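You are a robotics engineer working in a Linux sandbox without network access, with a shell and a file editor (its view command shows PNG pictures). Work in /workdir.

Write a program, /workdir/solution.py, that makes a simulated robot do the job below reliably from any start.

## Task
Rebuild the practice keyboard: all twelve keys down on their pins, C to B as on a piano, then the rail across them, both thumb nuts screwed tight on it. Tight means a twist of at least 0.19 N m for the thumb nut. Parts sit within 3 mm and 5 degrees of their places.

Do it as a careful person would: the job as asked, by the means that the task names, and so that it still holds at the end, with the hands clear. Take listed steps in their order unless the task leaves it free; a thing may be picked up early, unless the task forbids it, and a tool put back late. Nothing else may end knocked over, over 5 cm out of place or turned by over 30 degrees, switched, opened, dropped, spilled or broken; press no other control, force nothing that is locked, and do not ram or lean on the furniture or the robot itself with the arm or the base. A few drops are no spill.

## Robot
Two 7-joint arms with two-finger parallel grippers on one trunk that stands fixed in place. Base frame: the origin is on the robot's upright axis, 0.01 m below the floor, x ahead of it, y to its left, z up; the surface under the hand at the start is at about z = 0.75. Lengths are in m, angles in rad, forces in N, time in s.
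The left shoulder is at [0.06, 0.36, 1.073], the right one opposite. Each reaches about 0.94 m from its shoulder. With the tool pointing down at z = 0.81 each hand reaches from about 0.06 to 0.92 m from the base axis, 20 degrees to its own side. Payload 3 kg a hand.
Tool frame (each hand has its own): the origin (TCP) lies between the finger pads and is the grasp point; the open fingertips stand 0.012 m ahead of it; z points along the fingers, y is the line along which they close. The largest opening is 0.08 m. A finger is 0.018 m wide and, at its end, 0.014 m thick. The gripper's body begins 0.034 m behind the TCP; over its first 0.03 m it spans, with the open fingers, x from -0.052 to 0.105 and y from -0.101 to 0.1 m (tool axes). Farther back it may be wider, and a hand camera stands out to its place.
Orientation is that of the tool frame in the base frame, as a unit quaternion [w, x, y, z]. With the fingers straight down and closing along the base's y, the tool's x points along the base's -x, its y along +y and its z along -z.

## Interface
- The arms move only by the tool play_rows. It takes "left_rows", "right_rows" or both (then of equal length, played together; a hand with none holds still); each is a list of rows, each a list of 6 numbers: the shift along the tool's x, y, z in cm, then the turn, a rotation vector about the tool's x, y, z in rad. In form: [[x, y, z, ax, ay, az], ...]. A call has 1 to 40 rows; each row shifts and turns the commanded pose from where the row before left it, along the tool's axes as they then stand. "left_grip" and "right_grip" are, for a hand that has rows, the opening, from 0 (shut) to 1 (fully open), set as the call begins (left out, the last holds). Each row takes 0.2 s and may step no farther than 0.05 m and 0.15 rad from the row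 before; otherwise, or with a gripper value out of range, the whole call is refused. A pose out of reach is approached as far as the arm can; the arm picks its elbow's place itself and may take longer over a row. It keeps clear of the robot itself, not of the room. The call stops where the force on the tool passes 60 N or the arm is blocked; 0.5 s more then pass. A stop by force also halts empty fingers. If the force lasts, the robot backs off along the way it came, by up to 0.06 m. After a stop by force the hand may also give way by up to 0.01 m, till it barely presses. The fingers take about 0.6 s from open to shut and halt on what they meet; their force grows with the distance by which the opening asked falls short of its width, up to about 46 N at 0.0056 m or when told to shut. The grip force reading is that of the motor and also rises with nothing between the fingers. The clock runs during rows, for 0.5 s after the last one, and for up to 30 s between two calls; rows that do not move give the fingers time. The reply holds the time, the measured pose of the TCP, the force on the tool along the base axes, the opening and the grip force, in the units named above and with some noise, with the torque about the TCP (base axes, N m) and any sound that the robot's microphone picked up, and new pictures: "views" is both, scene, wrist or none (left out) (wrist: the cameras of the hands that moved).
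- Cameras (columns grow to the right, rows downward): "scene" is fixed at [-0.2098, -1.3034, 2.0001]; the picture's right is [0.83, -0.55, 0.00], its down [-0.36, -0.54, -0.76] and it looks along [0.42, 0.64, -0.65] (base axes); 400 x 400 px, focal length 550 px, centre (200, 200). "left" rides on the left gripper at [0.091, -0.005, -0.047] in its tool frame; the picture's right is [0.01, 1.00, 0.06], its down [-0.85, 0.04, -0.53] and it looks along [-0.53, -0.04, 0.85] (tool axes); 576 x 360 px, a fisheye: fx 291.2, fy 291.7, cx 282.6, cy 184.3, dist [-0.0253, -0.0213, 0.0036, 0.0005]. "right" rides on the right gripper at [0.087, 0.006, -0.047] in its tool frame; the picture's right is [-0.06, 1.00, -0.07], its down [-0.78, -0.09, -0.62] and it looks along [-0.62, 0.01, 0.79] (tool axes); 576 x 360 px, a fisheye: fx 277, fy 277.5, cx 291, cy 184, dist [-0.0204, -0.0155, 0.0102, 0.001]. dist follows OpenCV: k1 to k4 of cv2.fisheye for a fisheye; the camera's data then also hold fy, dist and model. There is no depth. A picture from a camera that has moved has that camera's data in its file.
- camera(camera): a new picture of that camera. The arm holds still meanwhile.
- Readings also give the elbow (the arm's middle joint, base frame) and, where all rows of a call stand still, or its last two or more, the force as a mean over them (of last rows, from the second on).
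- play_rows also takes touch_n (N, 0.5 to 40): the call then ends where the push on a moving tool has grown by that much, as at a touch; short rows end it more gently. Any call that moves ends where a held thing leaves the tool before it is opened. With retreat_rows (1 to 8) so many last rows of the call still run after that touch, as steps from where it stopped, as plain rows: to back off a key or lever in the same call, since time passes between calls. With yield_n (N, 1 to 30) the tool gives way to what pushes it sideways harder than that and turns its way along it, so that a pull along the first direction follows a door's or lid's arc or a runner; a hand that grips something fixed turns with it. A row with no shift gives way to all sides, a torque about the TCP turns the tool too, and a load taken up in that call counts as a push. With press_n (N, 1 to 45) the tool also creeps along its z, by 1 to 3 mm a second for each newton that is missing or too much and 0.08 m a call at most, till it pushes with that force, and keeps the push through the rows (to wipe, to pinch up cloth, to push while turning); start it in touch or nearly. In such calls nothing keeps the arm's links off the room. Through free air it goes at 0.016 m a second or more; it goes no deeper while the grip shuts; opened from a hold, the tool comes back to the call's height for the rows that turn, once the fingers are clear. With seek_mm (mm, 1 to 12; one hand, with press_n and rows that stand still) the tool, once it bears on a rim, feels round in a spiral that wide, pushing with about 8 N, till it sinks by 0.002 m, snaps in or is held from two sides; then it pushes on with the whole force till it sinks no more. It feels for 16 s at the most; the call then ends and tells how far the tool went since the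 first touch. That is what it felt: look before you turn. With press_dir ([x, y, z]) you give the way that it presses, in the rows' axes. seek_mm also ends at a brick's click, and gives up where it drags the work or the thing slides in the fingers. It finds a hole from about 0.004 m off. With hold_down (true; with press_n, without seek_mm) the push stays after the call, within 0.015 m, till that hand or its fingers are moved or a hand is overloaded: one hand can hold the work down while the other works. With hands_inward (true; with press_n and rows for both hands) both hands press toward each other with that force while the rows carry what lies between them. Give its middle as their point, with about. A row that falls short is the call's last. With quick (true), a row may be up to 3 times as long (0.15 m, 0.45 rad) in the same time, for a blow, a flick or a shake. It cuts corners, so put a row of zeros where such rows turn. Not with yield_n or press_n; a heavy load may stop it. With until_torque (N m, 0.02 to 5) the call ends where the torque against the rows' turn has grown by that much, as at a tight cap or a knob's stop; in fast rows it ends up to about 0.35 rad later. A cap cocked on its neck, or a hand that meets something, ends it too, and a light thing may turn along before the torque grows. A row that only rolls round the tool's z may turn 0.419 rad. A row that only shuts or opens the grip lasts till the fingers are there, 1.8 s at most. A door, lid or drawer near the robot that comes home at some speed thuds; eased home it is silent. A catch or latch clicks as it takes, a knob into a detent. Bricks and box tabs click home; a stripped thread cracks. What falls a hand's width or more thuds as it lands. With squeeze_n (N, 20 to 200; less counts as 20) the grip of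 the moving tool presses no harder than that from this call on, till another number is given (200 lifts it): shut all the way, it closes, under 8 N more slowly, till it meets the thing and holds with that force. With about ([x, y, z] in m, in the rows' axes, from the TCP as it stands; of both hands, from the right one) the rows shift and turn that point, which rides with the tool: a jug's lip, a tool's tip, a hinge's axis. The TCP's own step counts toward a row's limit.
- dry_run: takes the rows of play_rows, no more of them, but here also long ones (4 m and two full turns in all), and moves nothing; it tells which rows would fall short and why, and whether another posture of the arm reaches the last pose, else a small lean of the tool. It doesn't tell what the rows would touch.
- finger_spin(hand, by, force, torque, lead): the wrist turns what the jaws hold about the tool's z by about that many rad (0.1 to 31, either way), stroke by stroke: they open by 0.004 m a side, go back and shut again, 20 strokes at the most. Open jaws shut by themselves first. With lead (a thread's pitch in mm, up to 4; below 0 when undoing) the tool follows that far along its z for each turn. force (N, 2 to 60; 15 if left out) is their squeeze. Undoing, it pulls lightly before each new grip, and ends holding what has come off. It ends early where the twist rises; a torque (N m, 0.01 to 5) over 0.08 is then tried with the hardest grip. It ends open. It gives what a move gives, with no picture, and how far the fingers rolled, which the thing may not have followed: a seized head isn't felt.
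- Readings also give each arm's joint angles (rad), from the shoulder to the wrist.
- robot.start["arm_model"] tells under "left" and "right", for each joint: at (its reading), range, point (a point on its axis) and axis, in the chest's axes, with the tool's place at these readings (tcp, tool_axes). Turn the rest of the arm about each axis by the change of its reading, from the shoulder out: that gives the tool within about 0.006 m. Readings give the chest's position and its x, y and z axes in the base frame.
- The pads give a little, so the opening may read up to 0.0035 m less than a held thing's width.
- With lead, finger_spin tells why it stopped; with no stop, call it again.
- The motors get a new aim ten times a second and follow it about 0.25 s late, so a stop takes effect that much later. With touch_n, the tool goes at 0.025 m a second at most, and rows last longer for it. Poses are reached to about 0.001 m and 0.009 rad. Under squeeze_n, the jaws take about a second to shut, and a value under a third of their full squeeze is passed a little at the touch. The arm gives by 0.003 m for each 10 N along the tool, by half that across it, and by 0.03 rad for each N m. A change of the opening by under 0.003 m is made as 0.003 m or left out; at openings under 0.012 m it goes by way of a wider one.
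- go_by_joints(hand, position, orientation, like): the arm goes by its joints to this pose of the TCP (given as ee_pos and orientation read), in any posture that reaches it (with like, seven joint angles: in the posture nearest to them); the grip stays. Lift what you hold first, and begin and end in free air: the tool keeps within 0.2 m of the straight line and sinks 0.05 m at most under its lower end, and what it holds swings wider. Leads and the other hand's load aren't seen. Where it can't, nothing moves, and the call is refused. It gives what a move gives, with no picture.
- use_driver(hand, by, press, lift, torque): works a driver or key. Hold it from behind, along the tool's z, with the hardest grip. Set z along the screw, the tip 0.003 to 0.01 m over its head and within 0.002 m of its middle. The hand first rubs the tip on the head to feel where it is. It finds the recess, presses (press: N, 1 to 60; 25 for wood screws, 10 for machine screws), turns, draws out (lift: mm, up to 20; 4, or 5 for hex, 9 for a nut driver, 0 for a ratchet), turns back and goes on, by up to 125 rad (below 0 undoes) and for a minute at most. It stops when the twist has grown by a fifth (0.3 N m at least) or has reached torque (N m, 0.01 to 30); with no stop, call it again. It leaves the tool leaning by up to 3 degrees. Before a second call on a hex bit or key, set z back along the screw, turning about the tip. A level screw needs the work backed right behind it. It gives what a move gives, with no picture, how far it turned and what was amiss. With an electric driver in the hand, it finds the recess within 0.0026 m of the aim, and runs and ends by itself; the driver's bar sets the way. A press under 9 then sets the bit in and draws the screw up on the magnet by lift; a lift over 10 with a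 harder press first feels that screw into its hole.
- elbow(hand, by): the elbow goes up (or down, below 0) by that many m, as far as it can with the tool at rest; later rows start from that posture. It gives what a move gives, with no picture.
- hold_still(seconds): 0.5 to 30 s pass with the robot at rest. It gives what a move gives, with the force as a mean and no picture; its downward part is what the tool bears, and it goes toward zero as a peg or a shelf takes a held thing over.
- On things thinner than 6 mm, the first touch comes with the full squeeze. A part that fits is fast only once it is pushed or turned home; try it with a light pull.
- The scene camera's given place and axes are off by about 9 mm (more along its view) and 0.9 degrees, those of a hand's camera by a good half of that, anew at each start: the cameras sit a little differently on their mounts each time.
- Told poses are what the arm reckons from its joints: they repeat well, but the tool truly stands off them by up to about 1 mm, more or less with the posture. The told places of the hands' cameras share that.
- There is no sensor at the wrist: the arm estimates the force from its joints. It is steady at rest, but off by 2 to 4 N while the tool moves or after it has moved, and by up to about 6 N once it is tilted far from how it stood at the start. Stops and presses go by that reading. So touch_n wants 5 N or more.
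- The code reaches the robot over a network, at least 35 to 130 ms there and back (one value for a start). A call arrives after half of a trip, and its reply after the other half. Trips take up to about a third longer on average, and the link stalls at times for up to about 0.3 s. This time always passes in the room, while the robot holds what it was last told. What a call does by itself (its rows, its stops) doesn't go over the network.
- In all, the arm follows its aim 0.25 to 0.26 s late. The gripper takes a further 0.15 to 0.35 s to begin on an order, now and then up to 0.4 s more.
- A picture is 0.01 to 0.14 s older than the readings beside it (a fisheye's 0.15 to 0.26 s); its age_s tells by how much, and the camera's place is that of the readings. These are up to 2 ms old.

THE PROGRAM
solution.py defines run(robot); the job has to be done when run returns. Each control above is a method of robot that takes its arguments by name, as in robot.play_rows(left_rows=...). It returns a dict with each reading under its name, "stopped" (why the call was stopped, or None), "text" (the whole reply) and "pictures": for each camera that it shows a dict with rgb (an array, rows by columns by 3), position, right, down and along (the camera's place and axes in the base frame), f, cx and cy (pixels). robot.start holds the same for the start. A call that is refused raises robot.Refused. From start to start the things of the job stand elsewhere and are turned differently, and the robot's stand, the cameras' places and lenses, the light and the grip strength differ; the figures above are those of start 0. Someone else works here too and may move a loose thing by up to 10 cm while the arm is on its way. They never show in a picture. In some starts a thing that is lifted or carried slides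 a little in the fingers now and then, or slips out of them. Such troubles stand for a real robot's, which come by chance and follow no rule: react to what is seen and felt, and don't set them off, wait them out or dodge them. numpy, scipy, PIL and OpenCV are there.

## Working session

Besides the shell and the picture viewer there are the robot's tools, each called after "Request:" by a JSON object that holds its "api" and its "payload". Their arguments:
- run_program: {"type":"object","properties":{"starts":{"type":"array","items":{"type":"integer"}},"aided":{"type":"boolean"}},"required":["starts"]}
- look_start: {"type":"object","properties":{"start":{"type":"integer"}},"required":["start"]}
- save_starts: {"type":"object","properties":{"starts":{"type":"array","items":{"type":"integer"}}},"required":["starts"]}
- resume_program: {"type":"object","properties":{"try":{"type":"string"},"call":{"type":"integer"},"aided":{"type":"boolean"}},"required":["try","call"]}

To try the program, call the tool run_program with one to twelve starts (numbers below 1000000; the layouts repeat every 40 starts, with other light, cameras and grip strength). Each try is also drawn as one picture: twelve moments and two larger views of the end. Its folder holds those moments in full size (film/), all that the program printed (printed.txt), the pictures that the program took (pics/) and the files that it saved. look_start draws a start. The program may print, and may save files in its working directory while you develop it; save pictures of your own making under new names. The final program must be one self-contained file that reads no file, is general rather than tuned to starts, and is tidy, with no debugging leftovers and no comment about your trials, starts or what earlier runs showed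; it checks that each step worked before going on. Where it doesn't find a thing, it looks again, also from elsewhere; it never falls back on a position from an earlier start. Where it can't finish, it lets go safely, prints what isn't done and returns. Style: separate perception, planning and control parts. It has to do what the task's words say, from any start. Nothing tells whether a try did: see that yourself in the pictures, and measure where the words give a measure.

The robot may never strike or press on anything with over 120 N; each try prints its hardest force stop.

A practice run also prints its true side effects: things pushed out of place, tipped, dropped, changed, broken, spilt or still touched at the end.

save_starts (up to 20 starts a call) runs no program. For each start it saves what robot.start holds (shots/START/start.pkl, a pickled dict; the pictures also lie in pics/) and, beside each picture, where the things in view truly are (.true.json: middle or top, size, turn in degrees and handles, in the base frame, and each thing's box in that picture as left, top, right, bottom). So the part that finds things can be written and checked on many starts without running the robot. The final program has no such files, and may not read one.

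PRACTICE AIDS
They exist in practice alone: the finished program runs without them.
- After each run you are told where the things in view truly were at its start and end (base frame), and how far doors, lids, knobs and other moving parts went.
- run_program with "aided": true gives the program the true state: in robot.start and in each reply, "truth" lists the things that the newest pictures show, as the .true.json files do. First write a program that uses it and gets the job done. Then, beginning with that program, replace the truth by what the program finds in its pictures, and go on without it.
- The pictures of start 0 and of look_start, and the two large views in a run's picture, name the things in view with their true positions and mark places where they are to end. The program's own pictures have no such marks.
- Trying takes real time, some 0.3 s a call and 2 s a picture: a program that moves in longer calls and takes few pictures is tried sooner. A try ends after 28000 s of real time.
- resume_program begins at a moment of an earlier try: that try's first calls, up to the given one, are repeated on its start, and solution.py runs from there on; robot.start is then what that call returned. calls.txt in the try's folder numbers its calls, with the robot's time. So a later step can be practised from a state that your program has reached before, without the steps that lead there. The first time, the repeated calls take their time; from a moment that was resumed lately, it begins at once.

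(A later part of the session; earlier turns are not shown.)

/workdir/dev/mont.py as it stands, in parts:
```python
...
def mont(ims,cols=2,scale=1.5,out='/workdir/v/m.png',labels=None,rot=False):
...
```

```bash
cd /workdir; cat > dev/cam.py <<'E'
import numpy as np, cv2, pickle
from scipy.spatial.transform import Rotation as Rot
class View:
    def __init__(s,P,he=np.zeros(6)):
        s.P=P; s.rgb=P['rgb']; s.f=np.array([P['f'],P['fy']]); s.c=np.array([P['cx'],P['cy']]); s.k=np.array(P['dist'])
        s.R0=Rot.from_matrix(np.c_[P['right'],P['down'],P['along']]).as_matrix(); s.p0=np.array(P['position']); s.set(he)
    def set(s,he):
        s.p=s.p0+s.R0@he[:3]; s.R=s.R0@Rot.from_rotvec(he[3:6]).as_matrix()
    def proj(s,X):
        x=(X-s.p)@s.R; r=np.hypot(x[...,0],x[...,1])+1e-12; t=np.arctan2(r,x[...,2]); t2=t*t;k=s.k
        d=t*(1+t2*(k[0]+t2*(k[1]+t2*(k[2]+t2*k[3]))))
        return x[...,:2]*(d/r)[...,None]*s.f+s.c
    def ray(s,uv):
        m=(uv-s.c)/s.f; d=np.linalg.norm(m,axis=-1)+1e-12; t=d.copy();k=s.k
        for _ in range(12):
            t2=t*t; t=d/(1+t2*(k[0]+t2*(k[1]+t2*(k[2]+t2*k[3]))))
        return np.concatenate([m*(np.sin(t)/d)[...,None],np.cos(t)[...,None]],-1)@s.R.T
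    def plane(s,uv,z):
        r=s.ray(np.array(uv,float)); return s.p+r*((z-s.p[2])/r[...,2])[...,None]
    def ortho(s,o,ex,ey,xr,yr,res):
        a=np.arange(xr[0],xr[1],res);b=np.arange(yr[0],yr[1],res)
        X=o+a[None,:,None]*ex+b[:,None,None]*ey
        uv=s.proj(X).astype(np.float32)
        return cv2.remap(s.rgb,uv[...,0],uv[...,1],cv2.INTER_CUBIC)
E
cat > dev/ba.py <<'E'
import sys; sys.path.insert(0,'/workdir/dev')
from cam import *
from scipy.optimize import least_squares
def matches(Ps,z):
    V=[View(P) for P in Ps]; sift=cv2.SIFT_create(contrastThreshold=0.02,enable_precise_upscale=True)
    F=[]
    for v in V:
        h=v.p[2]-z; res=h/400; o=np.r_[v.plane(v.c,z)[:2],z]
        im=v.ortho(o,np.array([1.,0,0]),np.array([0,1.,0]),(-500*res,500*res),(-500*res,500*res),res)
        k,d=sift.detectAndCompute(cv2.cvtColor(im,cv2.COLOR_RGB2GRAY),None)
        X=np.c_[(np.array([a.pt for a in k])-500)*res,np.zeros(len(k))]+o
        ok=np.array([a.size for a in k])<14
        F.append((v.proj(X)[ok],d[ok],X[ok]))
    M=[]
    for i in range(len(V)):
        for j in range(i):
            m=cv2.BFMatcher().knnMatch(F[i][1],F[j][1],2,mask=(np.linalg.norm(F[i][2][:,None]-F[j][2][None],axis=2)<0.03).astype(np.uint8))
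            m=[a[0] for a in m if len(a)>0 and a[0].distance<160 and (len(a)<2 or a[0].distance<0.6*a[1].distance)]
            if len(m)>3: M.append((i,j,F[i][0][[a.queryIdx for a in m]],F[j][0][[a.trainIdx for a in m]]))
    return V,M
def solve(V,M,intr=True,perview=True):
    f0=[v.f.copy() for v in V];c0=[v.c.copy() for v in V]
    def setx(x):
        for i,v in enumerate(V):
            o=0 if v.P['cam']=='right' else 9
            he=x[o:o+6]*1e-3
            if perview: he=he+x[18+6*i:24+6*i]*1e-3
            v.set(he); v.f=f0[i]*(1+x[o+6]*1e-3); v.c=c0[i]+x[o+7:o+9]
    def res(x,pri=True):
        setx(x);r=[]
        for i,j,a,b in M:
            ra,rb=V[i].ray(a),V[j].ray(b); t=V[j].p-V[i].p
            na=np.cross(t,ra); nb=np.cross(t,rb)
            e=(na*rb).sum(1)/np.sqrt((na*na).sum(1)+(nb*nb).sum(1))*280/0.25
            r.append(np.sign(e)*np.sqrt(4*np.log1p(e*e/4)) if pri else e*.25)
        if not pri: return np.concatenate(r)
        w=0.05 if intr else 1e3
        return np.concatenate(r+[x[6:9]*w,x[15:18]*w,x[:6]/10,x[9:15]/10,(x[18:].reshape(-1,6)/[.4,.4,.4,.8,.8,.8]).ravel()])
    x=least_squares(res,np.zeros(18+(6*len(V) if perview else 0)),max_nfev=15).x
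    e=res(x,False)
    print('n',len(e),'med',np.median(abs(e)).round(3),'R',x[:9].round(2),'L',x[9:18].round(2),'pv',x[18:].reshape(-1,6).std(0).round(2) if perview else '')
    return x
if __name__=='__main__':
    np.set_printoptions(suppress=True,linewidth=200)
    for s in (0,7,14):
        Ps=pickle.load(open(f'runs/005_start{s}/pics.pkl','rb'))
        if s==0: Ps+=pickle.load(open('runs/004_start0/pics.pkl','rb'))
        V,M=matches(Ps,Ps[0]['truth'][0]['foot_top_z'][0]+0.016)
        solve([View(P) for P in Ps],M,False,False)
        solve(V,M,True,False)
        if s==0: pickle.dump(V,open('dev/V0.pkl','wb'))
E
time python dev/ba.py
```

```text
n 20024 med 2.18 R [ 2.51  1.04  6.33  1.93  2.42  7.59 -0.    0.   -0.  ] L [-0.32  4.02  4.17 -0.95 -2.82 -1.02  0.   -0.   -0.  ] pv 
n 20024 med 2.176 R [ 2.74  0.94  6.49  3.85  8.22  7.75 -0.43  1.7  -0.57] L [-0.31  4.02  4.06 -0.22 -3.68 -1.02  0.47 -0.21 -0.21] pv 
n 3309 med 1.44 R [ 2.93  0.33 -4.89  4.99  1.04 -6.15 -0.   -0.   -0.  ] L [-0.6   5.89 -9.72 -3.91  1.12  4.87  0.   -0.    0.  ] pv 
n 3309 med 1.43 R [ 2.47 -0.2  -4.55  6.39 -8.08 -6.73 -2.23 -2.89 -0.91] L [ -0.18   6.31 -11.67  -7.96  -8.14   3.41   6.4   -2.04   1.29] pv 
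n 2737 med 0.534 R [ 4.03  5.21 -7.78  3.99  1.62 -5.08  0.   -0.    0.  ] L [-4.61 -1.24 -3.46 11.99  2.28 -1.73  0.   -0.    0.  ] pv 
n 2737 med 0.512 R [ 3.87  5.4  -8.71  1.59 -2.22 -5.19  2.99 -1.12  0.81] L [-4.81 -1.17 -3.84 11.25 -3.7  -1.94  1.23 -1.67  0.24] pv 
real	3m32.856s
user	3m40.656s
sys	0m10.906s
```

```bash
cd /workdir; cat > dev/o1.py <<'E'
import sys; sys.path.insert(0,'/workdir/dev')
from cam import *; from mont import mont
Ps=pickle.load(open('runs/004_start0/pics.pkl','rb'))
HE={'right':np.array([2.51,1.04,6.33,1.93,2.42,7.59])*1e-3,'left':np.array([-0.32,4.02,4.17,-0.95,-2.82,-1.02])*1e-3}
V=[View(P,HE[P['cam']]) for P in Ps]
def grid(v,c,yaw,z,xr,yr,res=.0004,ex=None,ey=None,off=None):
    a=np.radians(yaw); R=Rot.from_rotvec([0,0,a]).as_matrix()
    ex=R@(ex or [1,0,0]);ey=R@(ey or [0,1,0])
    im=v.ortho(np.r_[c,.75+z]+R@(off or [0,0,0]),ex,ey,xr,yr,res).copy()
    im=(255*(im/255)**.7).astype(np.uint8)
    for x in np.arange(np.ceil(xr[0]*100),xr[1]*100):
        for y in np.arange(np.ceil(yr[0]*100),yr[1]*100):
            cv2.circle(im,(int(round((x/100-xr[0])/res)),int(round((y/100-yr[0])/res))),1,(0,255,255),-1)
    for x in np.arange(np.ceil(xr[0]*50)*2,xr[1]*100,2): cv2.putText(im,str(int(x*10)),(int((x/100-xr[0])/res)-10,10),0,.35,(255,255,255))
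    for y in np.arange(np.ceil(yr[0]*50)*2,yr[1]*100,2): cv2.putText(im,str(int(y*10)),(0,int((y/100-yr[0])/res)+4),0,.35,(255,255,255))
    return im
if __name__=='__main__':
    c=[.493,-.098]
    mont([grid(V[4],c,-109,.016,(-.12,.12),(-.155,.155)),grid(V[5],c,-109,.023,(-.12,.12),(-.155,.155)),grid(V[3],c,-109,.05,(-.12,.12),(-.155,.155))],3,1)
    mont([grid(V[7],c,-109,0,(-.12,.12),(-.09,.0),ey=[0,0,-1],off=[0,.02,0],res=.0003),grid(V[8],c,-109,0,(-.12,.12),(-.09,.0),ey=[0,0,-1],off=[0,.113,0],res=.0003),
    grid(V[10],c,-109,0,(-.155,.155),(-.09,.01),ex=[0,1,0],ey=[0,0,-1],off=[.109,0,0]),grid(V[10],c,-109,0,(-.155,.155),(-.09,.01),ex=[0,1,0],ey=[0,0,-1],off=[.098,0,0]),
    grid(V[12],[.469,-.313],79,.016,(-.155,.155),(-.1,.03),ex=[0,1,0],ey=[1,0,0]),grid(V[12],[.496,-.256],-110,.016,(-.155,.155),(-.03,.03),ex=[0,1,0],ey=[1,0,0]),
    grid(V[20],[.77,.138],-89,.014,(-.12,.12),(-.03,.03),res=.0003),grid(V[10],[.496,-.256],-110,0,(-.12,.12),(-.04,.01),ex=[0,1,0],ey=[0,0,-1],off=[.006,0,0],res=.0003)],2,1,out='v/m1.png')
E
python dev/o1.py
```

```text
(no output)
```

View /workdir/v/m.png

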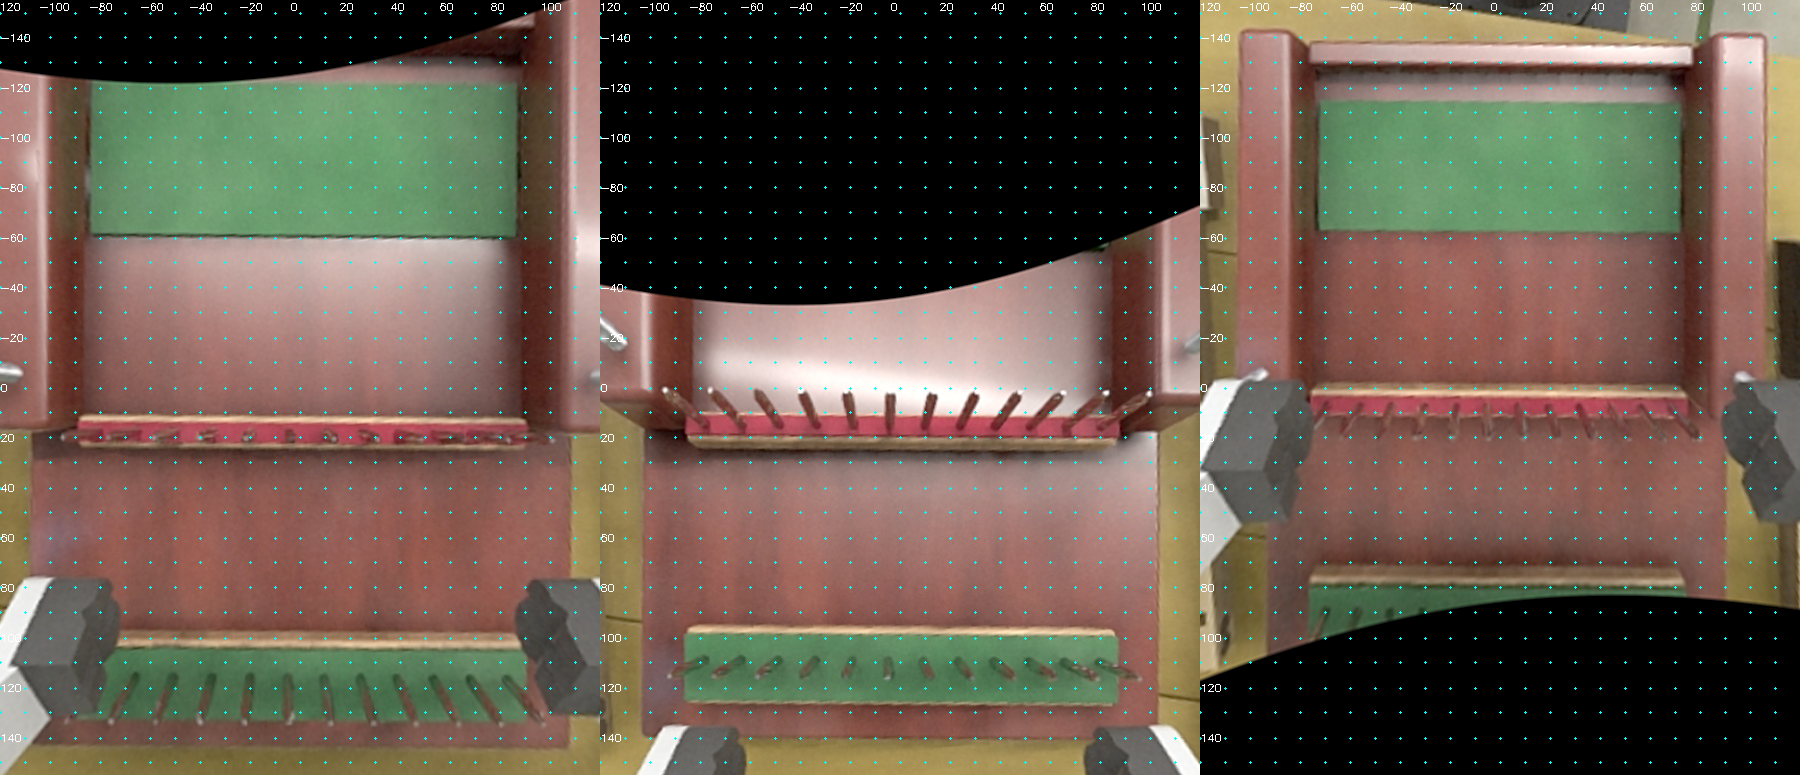

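View /workdir/v/m1.png

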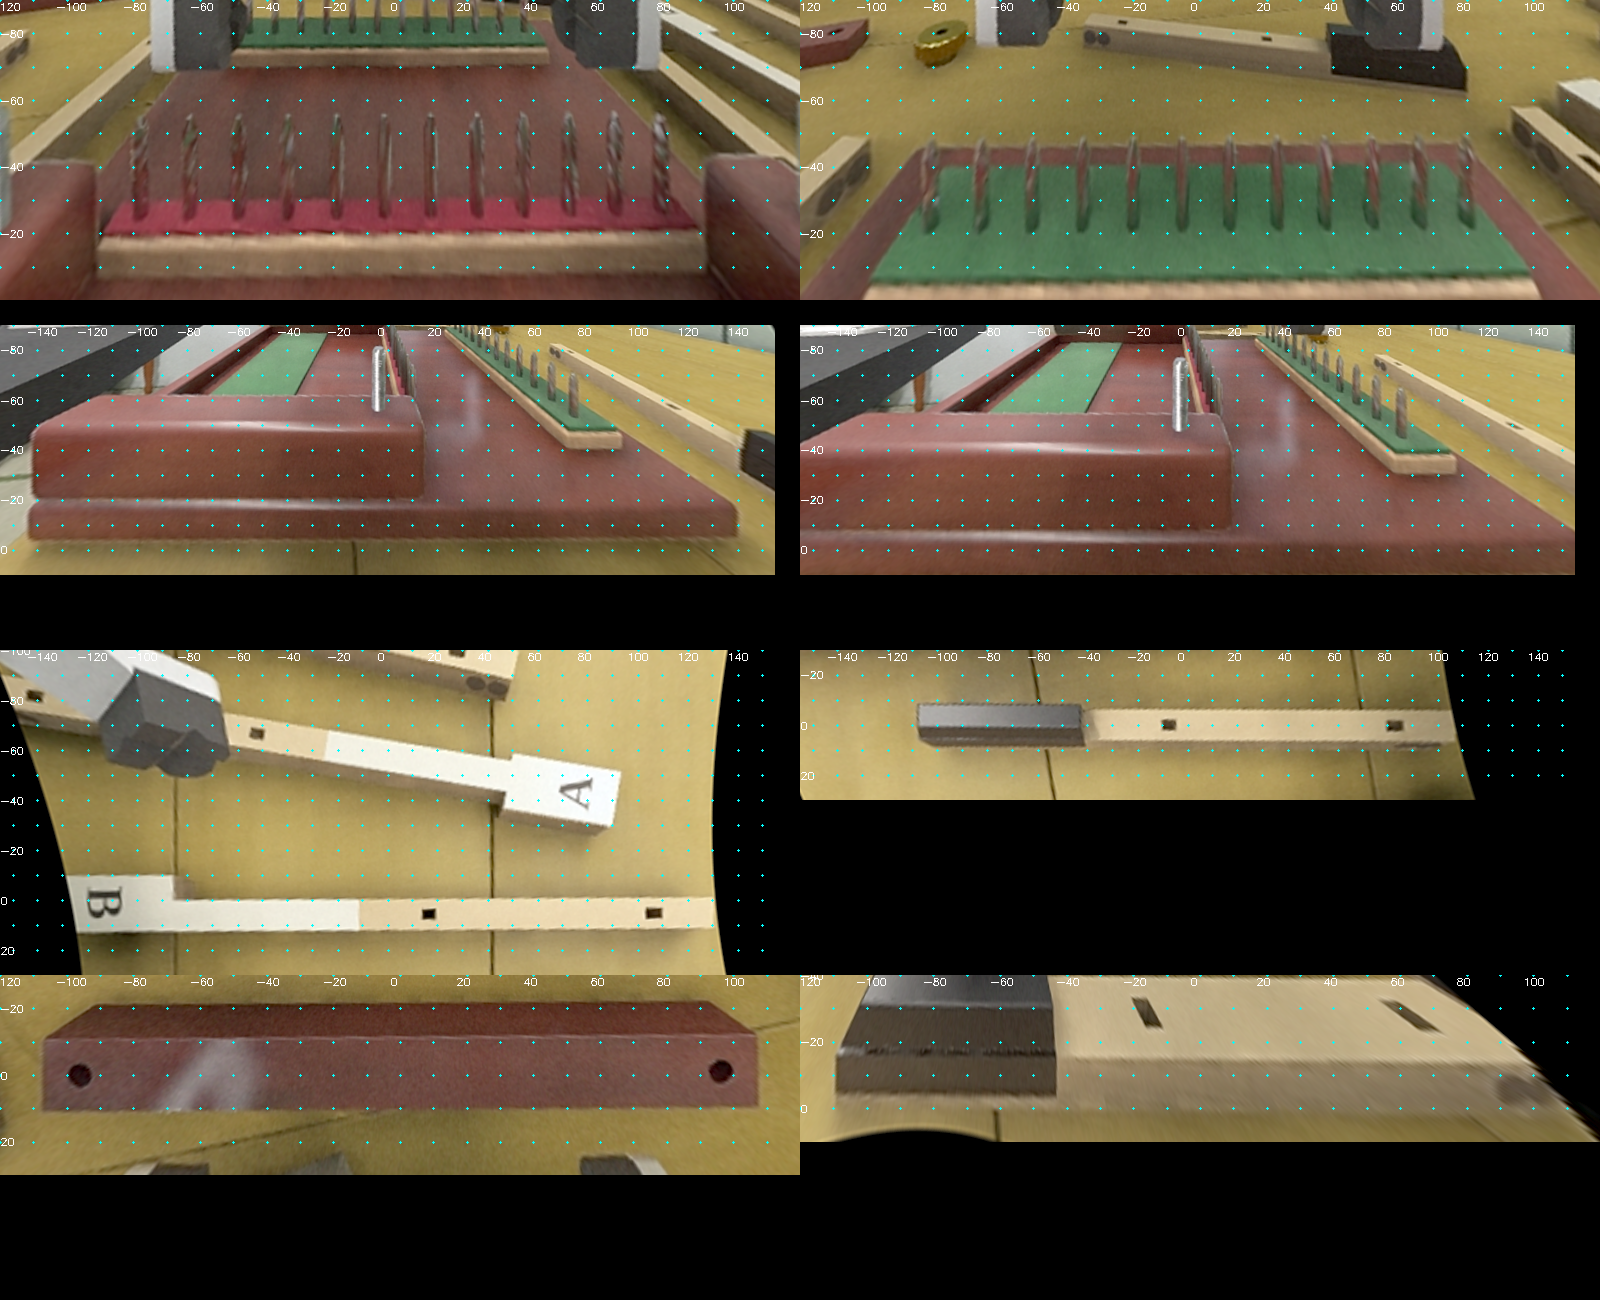

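```bash
cd /workdir; cat > dev/fitdims.py <<'E'
"""offline: fit frame dimensions (mm at scale of start 0) over many views"""
import sys; sys.path.insert(0,'/workdir/dev')
from cam import *; from mont import mont
import scipy.sparse as sp, scipy.sparse.linalg as spl
from scipy.ndimage import gaussian_filter1d
np.set_printoptions(suppress=True,linewidth=200,precision=2)
TONE=np.array([[0,0,0],[-1,1,0],[0,1,0],[0,-1,0],[-.3,0,1.]])
ANY,GREEN,LIGHT,DARK,STEEL=range(5)
class M:
    def __init__(s): s.E=[]; s.B=[]
    def edge(s,a,b,inw,nrm,tone,n,rad=0):
        a=np.array(a,float);b=np.array(b,float); t=(np.arange(n)+1)/(n+1)
        s.E.append(np.c_[a+t[:,None]*(b-a),np.tile(np.r_[(b-a)/np.linalg.norm(b-a),inw,nrm,tone,rad,len(s.E)],(n,1))])
    def top(s,x0,x1,y0,y1,z,tone,nx,ny,sg=1):
        U=[0,0,1]
        if nx: s.edge([x0,y0,z],[x1,y0,z],[0,sg,0],U,tone,nx); s.edge([x0,y1,z],[x1,y1,z],[0,-sg,0],U,tone,nx)
        if ny: s.edge([x0,y0,z],[x0,y1,z],[sg,0,0],U,tone,ny); s.edge([x1,y0,z],[x1,y1,z],[-sg,0,0],U,tone,ny)
    def box(s,*b): s.B.append(b)
    def done(s): s.E=np.concatenate(s.E); s.B=np.array(s.B,float).reshape(-1,3,2); return s
D0=dict(fx=85.5,fy0=-121,fy1=-61.5,fz=15.5,bz=14,yb=17,bw=6,bx=86,bt=20,rw=4,rz=21.5,yk=107,kw=14,kx=86,kt=20,gx=85,gw=13,gz=21.5,ykf=110,pitch=14.3,pr=2,sx=96.5,sy=-3,sr=3,ox=109,oy1=144.5,oy0=-144.5,oz=13,ybp=17,sz=77)
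def frame(d):
    globals().update(d); m=M()
    m.box(-109,109,-144.5,144.5,0,bz-1)
    for g in(-1,1): m.box(*sorted([g*86,g*109]),-144.5,18,bz,50)
    m.box(-86,86,-144.5,-134,bz,33)
    m.box(-bx,bx,yb-bw,yb+bw,bz,bt); m.box(-kx,kx,ykf-kw,ykf+kw,bz,kt)
    m.top(-fx,fx,fy0,fy1,fz,GREEN,30,14)
    m.top(-gx,gx,ykf-gw,ykf+gw,gz,GREEN,40,8)
    m.top(-bx,bx,yb-rw,yb+rw,rz,DARK,40,0)
    for g in(-1,1):
        m.edge([-bx,yb+g*bw,bz],[bx,yb+g*bw,bz],[0,0,1],[0,g,0],LIGHT,30)
        m.edge([-kx,ykf+g*kw,bz],[kx,ykf+g*kw,bz],[0,0,1],[0,g,0],LIGHT,30)
        m.edge([g*kx,ykf-kw,bz],[g*kx,ykf+kw,bz],[0,0,1],[g,0,0],LIGHT,8)
        for e in(-1,1):
            m.edge([g*sx,sy,52],[g*sx,sy,75],[0,0,0],[0,0,0],STEEL,8,e*sr)
            m.edge([e*kx,ykf+g*kw,bz],[e*kx,ykf+g*kw,kt],[-e,0,0],[0,g,0],LIGHT,1)
        m.edge([g*ox,25,oz],[g*ox,138,oz],[-g,0,0],[-g,0,0],ANY,20)
        m.box(g*sx-2,g*sx+2,sy-2,sy+2,50,77)
    m.edge([-100,oy1,oz],[100,oy1,oz],[0,-1,0],[0,-1,0],ANY,30)
    for i in range(12):
        for y,h in((ybp,48),(yk,42)):
            x=(i-5.5)*pitch
            m.box(x-1.3,x+1.3,y-1.3,y+1.3,rz,h+3)
            for e in(-1,1): m.edge([x,y,rz+1],[x,y,h-3],[0,0,0],[0,0,0],ANY,3,e*pr)
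    return m.done()
def hidden(c,X,B,pad=0.,eps=.6):
    d=X-c; L=np.linalg.norm(d,axis=1,keepdims=True); d=d/L; d=np.where(abs(d)<1e-9,1e-9,d)
    a=(B[None,:,:,0]-pad-c)/d[:,None]; b=(B[None,:,:,1]+pad-c)/d[:,None]
    t0=np.minimum(a,b).max(2);t1=np.maximum(a,b).min(2)
    return ((t0<t1)&(t0<L-eps)&(t1>0)).any(1)
FB=np.array([[[-13,13],[37,58],[-14,15]],[[-13,13],[-58,-37],[-14,15]],[[-16,16],[42,110],[-60,-2]],[[-16,16],[-110,-42],[-60,-2]]],float)
def points(m,c):
    E=m.E; X=E[:,:3].copy(); inw=E[:,6:9].copy(); r=E[:,13]!=0
    side=np.cross(E[r,3:6],X[r]-c); side/=np.linalg.norm(side,axis=1,keepdims=True)
    X[r]+=side*E[r,13:14]; inw[r]=-side*np.sign(E[r,13:14])
    return X,inw
def measure(v,m,p,R,s,L):
    c=R.T@(v.p-p)*1000/s; X,inw=points(m,c); E=m.E
    d=c-X; d/=np.linalg.norm(d,axis=1,keepdims=True)
    W=lambda X:p+X@R.T*s/1000
    ok=np.where(E[:,13]!=0,abs(d[:,2])<.85,(d*E[:,9:12]).sum(1)>0.25)&~hidden(c,X,m.B)
    T=v.P['R'];t=v.P['tcp']; ok&=~hidden((v.p-t)@T*1000,(W(X)-t)@T*1000,FB)
    uv=v.proj(W(X)); tg=v.proj(W(X+E[:,3:6]*.1))-uv; tg/=np.linalg.norm(tg,axis=1,keepdims=True)
    n=tg[:,::-1]*[1,-1]; n*=np.sign(((v.proj(W(X+inw*.1))-uv)*n).sum(1))[:,None]
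    ok&=(uv>L+2).all(1)&(uv<np.array([576,360])-L-3).all(1)&(np.linalg.norm((uv-v.c)/v.f,axis=1)<.92)
    i=np.flatnonzero(ok); uv=uv[i];n=n[i];tg=tg[i]
    if len(i)==0: return i,uv,n,np.zeros(0)
    a=np.arange(-L-1.5,L+1.6,.5)
    G=uv[:,None,None]+a[None,:,None,None]*n[:,None,None]+np.arange(-2,2.1,1)[None,None,:,None]*tg[:,None,None]
    G=G.reshape(len(i),-1,2).astype(np.float32)
    pr=cv2.remap(v.rgb.astype(np.float32),G[...,0],G[...,1],cv2.INTER_CUBIC).reshape(len(i),len(a),-1,3).mean(2)
    g=gaussian_filter1d(pr,1.0,axis=1,order=1)*2
    tone=E[i,12].astype(int)
    r=np.where(tone[:,None]==0,np.linalg.norm(g,axis=2)/1.7,(g*TONE[tone][:,None]).sum(2))
    pk=(r[:,1:-1]>=r[:,:-2])&(r[:,1:-1]>r[:,2:])&(abs(a[1:-1])<=L)
    sc=pk*r[:,1:-1]*np.exp(-.5*(a[1:-1]/(L*.7))**2)
    j=sc.argmax(1)+1; k=np.arange(len(i))
    off=a[j]+.25*(r[k,j-1]-r[k,j+1])/(r[k,j-1]-2*r[k,j]+r[k,j+1]-1e-9)
    good=sc.max(1)>2.5
    return i[good],(uv+off[:,None]*n)[good],n[good],np.clip(r[k,j][good]/10,0,1)*np.where(E[i[good],13]!=0,.6,1)
def resid(v,m,p,R,s,me):
    i,q,n,w=me; X,_=points(m,R.T@(v.p-p)*1000/s)
    return ((v.proj(p+X[i]@R.T*s/1000)-q)*n).sum(1)
def draw(v,m,p,R,s,me,z=3):
    im=cv2.resize(v.rgb,None,fx=z,fy=z,interpolation=cv2.INTER_CUBIC); X,_=points(m,R.T@(v.p-p)*1000/s)
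    for a,b in zip(v.proj(p+X[me[0]]@R.T*s/1000),me[1]):
        cv2.circle(im,tuple(((b+.5)*z).astype(int)),1,(255,255,0),-1);cv2.circle(im,tuple(((a+.5)*z).astype(int)),1,(0,255,255),-1)
    return im
class Prob:
    def __init__(s): s.x=[];s.sig=[]
    def add(s,v,sig):
        i=np.arange(len(s.x),len(s.x)+len(v)); s.x=np.r_[s.x,v]; s.sig=np.r_[s.sig,np.ones(len(v))*sig]; s.x0=s.x.copy(); return i
    def step(s,terms,c):
        H=np.diag(1/s.sig**2); g=(s.x-s.x0)/s.sig**2; allr=[]
        for idx,f,w in terms:
            r=f(s.x); J=np.zeros((len(r),len(idx)))
            for k,j in enumerate(idx):
                x=s.x.copy();x[j]+=1e-3; J[:,k]=(f(x)-r)/1e-3
            ww=w**2/(1+(r/c)**2)**2/.5**2
            H[np.ix_(idx,idx)]+=J.T@(J*ww[:,None]); g[idx]+=J.T@(ww*r); allr.append(r)
        s.x=s.x-np.linalg.solve(H,g); s.H=H
        return np.concatenate(allr)
if __name__=='__main__':
    P=Prob(); names=list(D0); di=P.add(list(D0.values()),[.01 if k in('oy1','pitch') else 2 for k in names]); items=[];info={}
    for st in (0,4,7,14,36,37):
        Ps=pickle.load(open(f'runs/005_start{st}/pics.pkl','rb'))
        if st==0: Ps+=pickle.load(open('runs/004_start0/pics.pkl','rb'))
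        import json; T=json.load(open(f'shots/{st}/pics/000_scene.true.json'))['things']; f=T[0]
        sc=(sum(f['size'][:2])+T[1]['size'][1]+T[2]['size'][1]+T[13]['size'][0])/(.218+.289+.262+.216+.217)
        pi=P.add([f['centre'][0]*1e3,f['centre'][1]*1e3,f['foot_top_z'][0]*1e3,np.radians(f['yaw'])*1e3,sc*1e3],[3,3,1,10,5])
        hi={h:P.add(np.zeros(9),[5,5,5,10,10,10,3,1,1]) for h in('left','right')}
        info[st]=(pi,hi,[])
        for k,p in enumerate(Ps):
            if p['tag']=='frame' or (p['tag']=='survey' and abs(p['tcp'][1])<.1):
                vi=P.add(np.zeros(6),[.3,.3,.3,1,1,1]); info[st][2].append(vi); items.append((View(p),pi,hi[p['cam']],vi,st,k))
    cache={}
    def state(it,x):
        v,pi,hi,vi=it[:4]; v.set((x[hi[:6]]+x[vi])*1e-3); v.f=np.array([v.P['f'],v.P['fy']])*(1+x[hi[6]]*1e-3); v.c=np.array([v.P['cx'],v.P['cy']])+x[hi[7:]]
        key=x[di].tobytes()
        if key not in cache: cache[key]=frame(dict(zip(names,x[di])))
        q=x[pi]*1e-3
        return v,cache[key],q[:3],Rot.from_rotvec([0,0,q[3]]).as_matrix(),q[4]
    for L in (14,10,7,5,3,3,2,2,2):
        ME=[measure(*state(it,P.x),L) for it in items]
        if L>6:
            E=state(items[0],P.x)[1].E; ME=[tuple(a[E[me[0],12]==GREEN] for a in me) for me in ME]
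        terms=[(np.r_[di if L<12 else [],it[1],it[2],it[3]].astype(int),lambda x,it=it,me=me:resid(*state(it,x),me),me[3]) for it,me in zip(items,ME)]
        for c in (L,L/2,L/3): r=P.step(terms,c); cache.clear()
        print(L,len(r),np.median(abs(r)).round(3))
    print({k:round(float(v),2) for k,v in zip(names,P.x[di])})
    for st,(pi,hi,vi) in info.items(): print(st,P.x[pi]-P.x0[pi],'L',P.x[hi['left']],'R',P.x[hi['right']],P.x[np.array(vi)].std(0))
    pickle.dump({st:(P.x[pi]*1e-3,{h:P.x[hi[h]] for h in hi}) for st,(pi,hi,vi) in info.items()}|{'views':{(it[4],it[5]):P.x[it[3]] for it in items}},open('dev/cal.pkl','wb'))
    k=[i for i,it in enumerate(items) if it[4]==0 and it[5] in(39,41)]
    mont([draw(*state(items[i],P.x),ME[i]) for i in k],1,.85,rot=True)
E
time python dev/fitdims.py
```

```text
14 12980 0.441
10 13266 0.214
7 13546 0.196
5 32880 0.287
3 24792 0.218
3 28609 0.245
2 24626 0.201
2 28828 0.234
2 28853 0.235
{'fx': 83.8, 'fy0': -120.59, 'fy1': -60.15, 'fz': 20.69, 'bz': 18.98, 'yb': 16.41, 'bw': 5.7, 'bx': 86.35, 'bt': 20.0, 'rw': 3.91, 'rz': 28.68, 'yk': 107.44, 'kw': 15.46, 'kx': 83.87, 'kt': 20.01, 'gx': 84.21, 'gw': 13.44, 'gz': 27.9, 'ykf': 110.66, 'pitch': 14.3, 'pr': 1.54, 'sx': 96.7, 'sy': -3.63, 'sr': 3.12, 'ox': 109.0, 'oy1': 144.5, 'oy0': -144.5, 'oz': 13.0, 'ybp': 17.03, 'sz': 77.0}
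0 [ 0.23 -0.45 -0.3   7.87 -3.91] L [-0.19  4.96  4.27 -0.66 -2.61 -1.83  2.78  0.43  1.32] R [ 2.64  1.75  6.15 -0.14  1.28  6.48  3.35  0.09  1.81] [0.27 0.4  0.3  0.85 0.89 1.09]
4 [ 0.07 -0.2   1.95  7.82 -0.85] L [-1.43 -2.12 -5.38  6.49  5.84  2.86  4.12 -0.08  1.47] R [ 0.07  5.02  2.79  7.36 -3.88 -6.57  1.83  0.41  1.59] [0.32 0.37 0.22 0.86 0.81 0.9 ]
7 [  1.24   1.03   2.41 -12.62  -1.62] L [ -0.4    7.61 -10.05  -7.7    0.56   7.99   0.32   0.19   2.  ] R [ 3.31  0.67 -5.49  0.01 -1.97 -3.39  1.59 -0.4   1.78] [0.39 0.36 0.31 1.28 1.34 1.75]
14 [ 0.49  0.13  0.96 -2.73 -2.92] L [-4.36 -0.47 -3.49 10.31  2.1  -1.39  3.99  0.21  1.32] R [ 3.65  5.79 -7.81  3.37  3.42 -4.55  5.83  0.48  1.07] [0.26 0.28 0.25 0.98 0.71 1.03]
36 [ 1.1   0.5   1.68 -2.41 -0.83] L [-5.6   0.54  4.65  4.68 -0.35 -7.    4.17 -0.28  0.63] R [ 3.14 -5.71 -1.56  2.52  2.29 -7.72  6.6  -0.14  1.45] [0.43 0.43 0.41 1.29 1.57 1.03]
37 [-0.57 -0.29 -0.67  2.48 -5.11] L [-1.59 -2.32 13.52 -6.12 10.15 -1.24  7.21  0.27  1.44] R [ -0.17   0.37 -10.79  -1.72   6.72  -8.67   3.81   0.83   2.07] [0.45 1.2  0.31 2.66 1.27 1.48]
real	0m19.633s
user	0m22.397s
sys	0m0.100s
```

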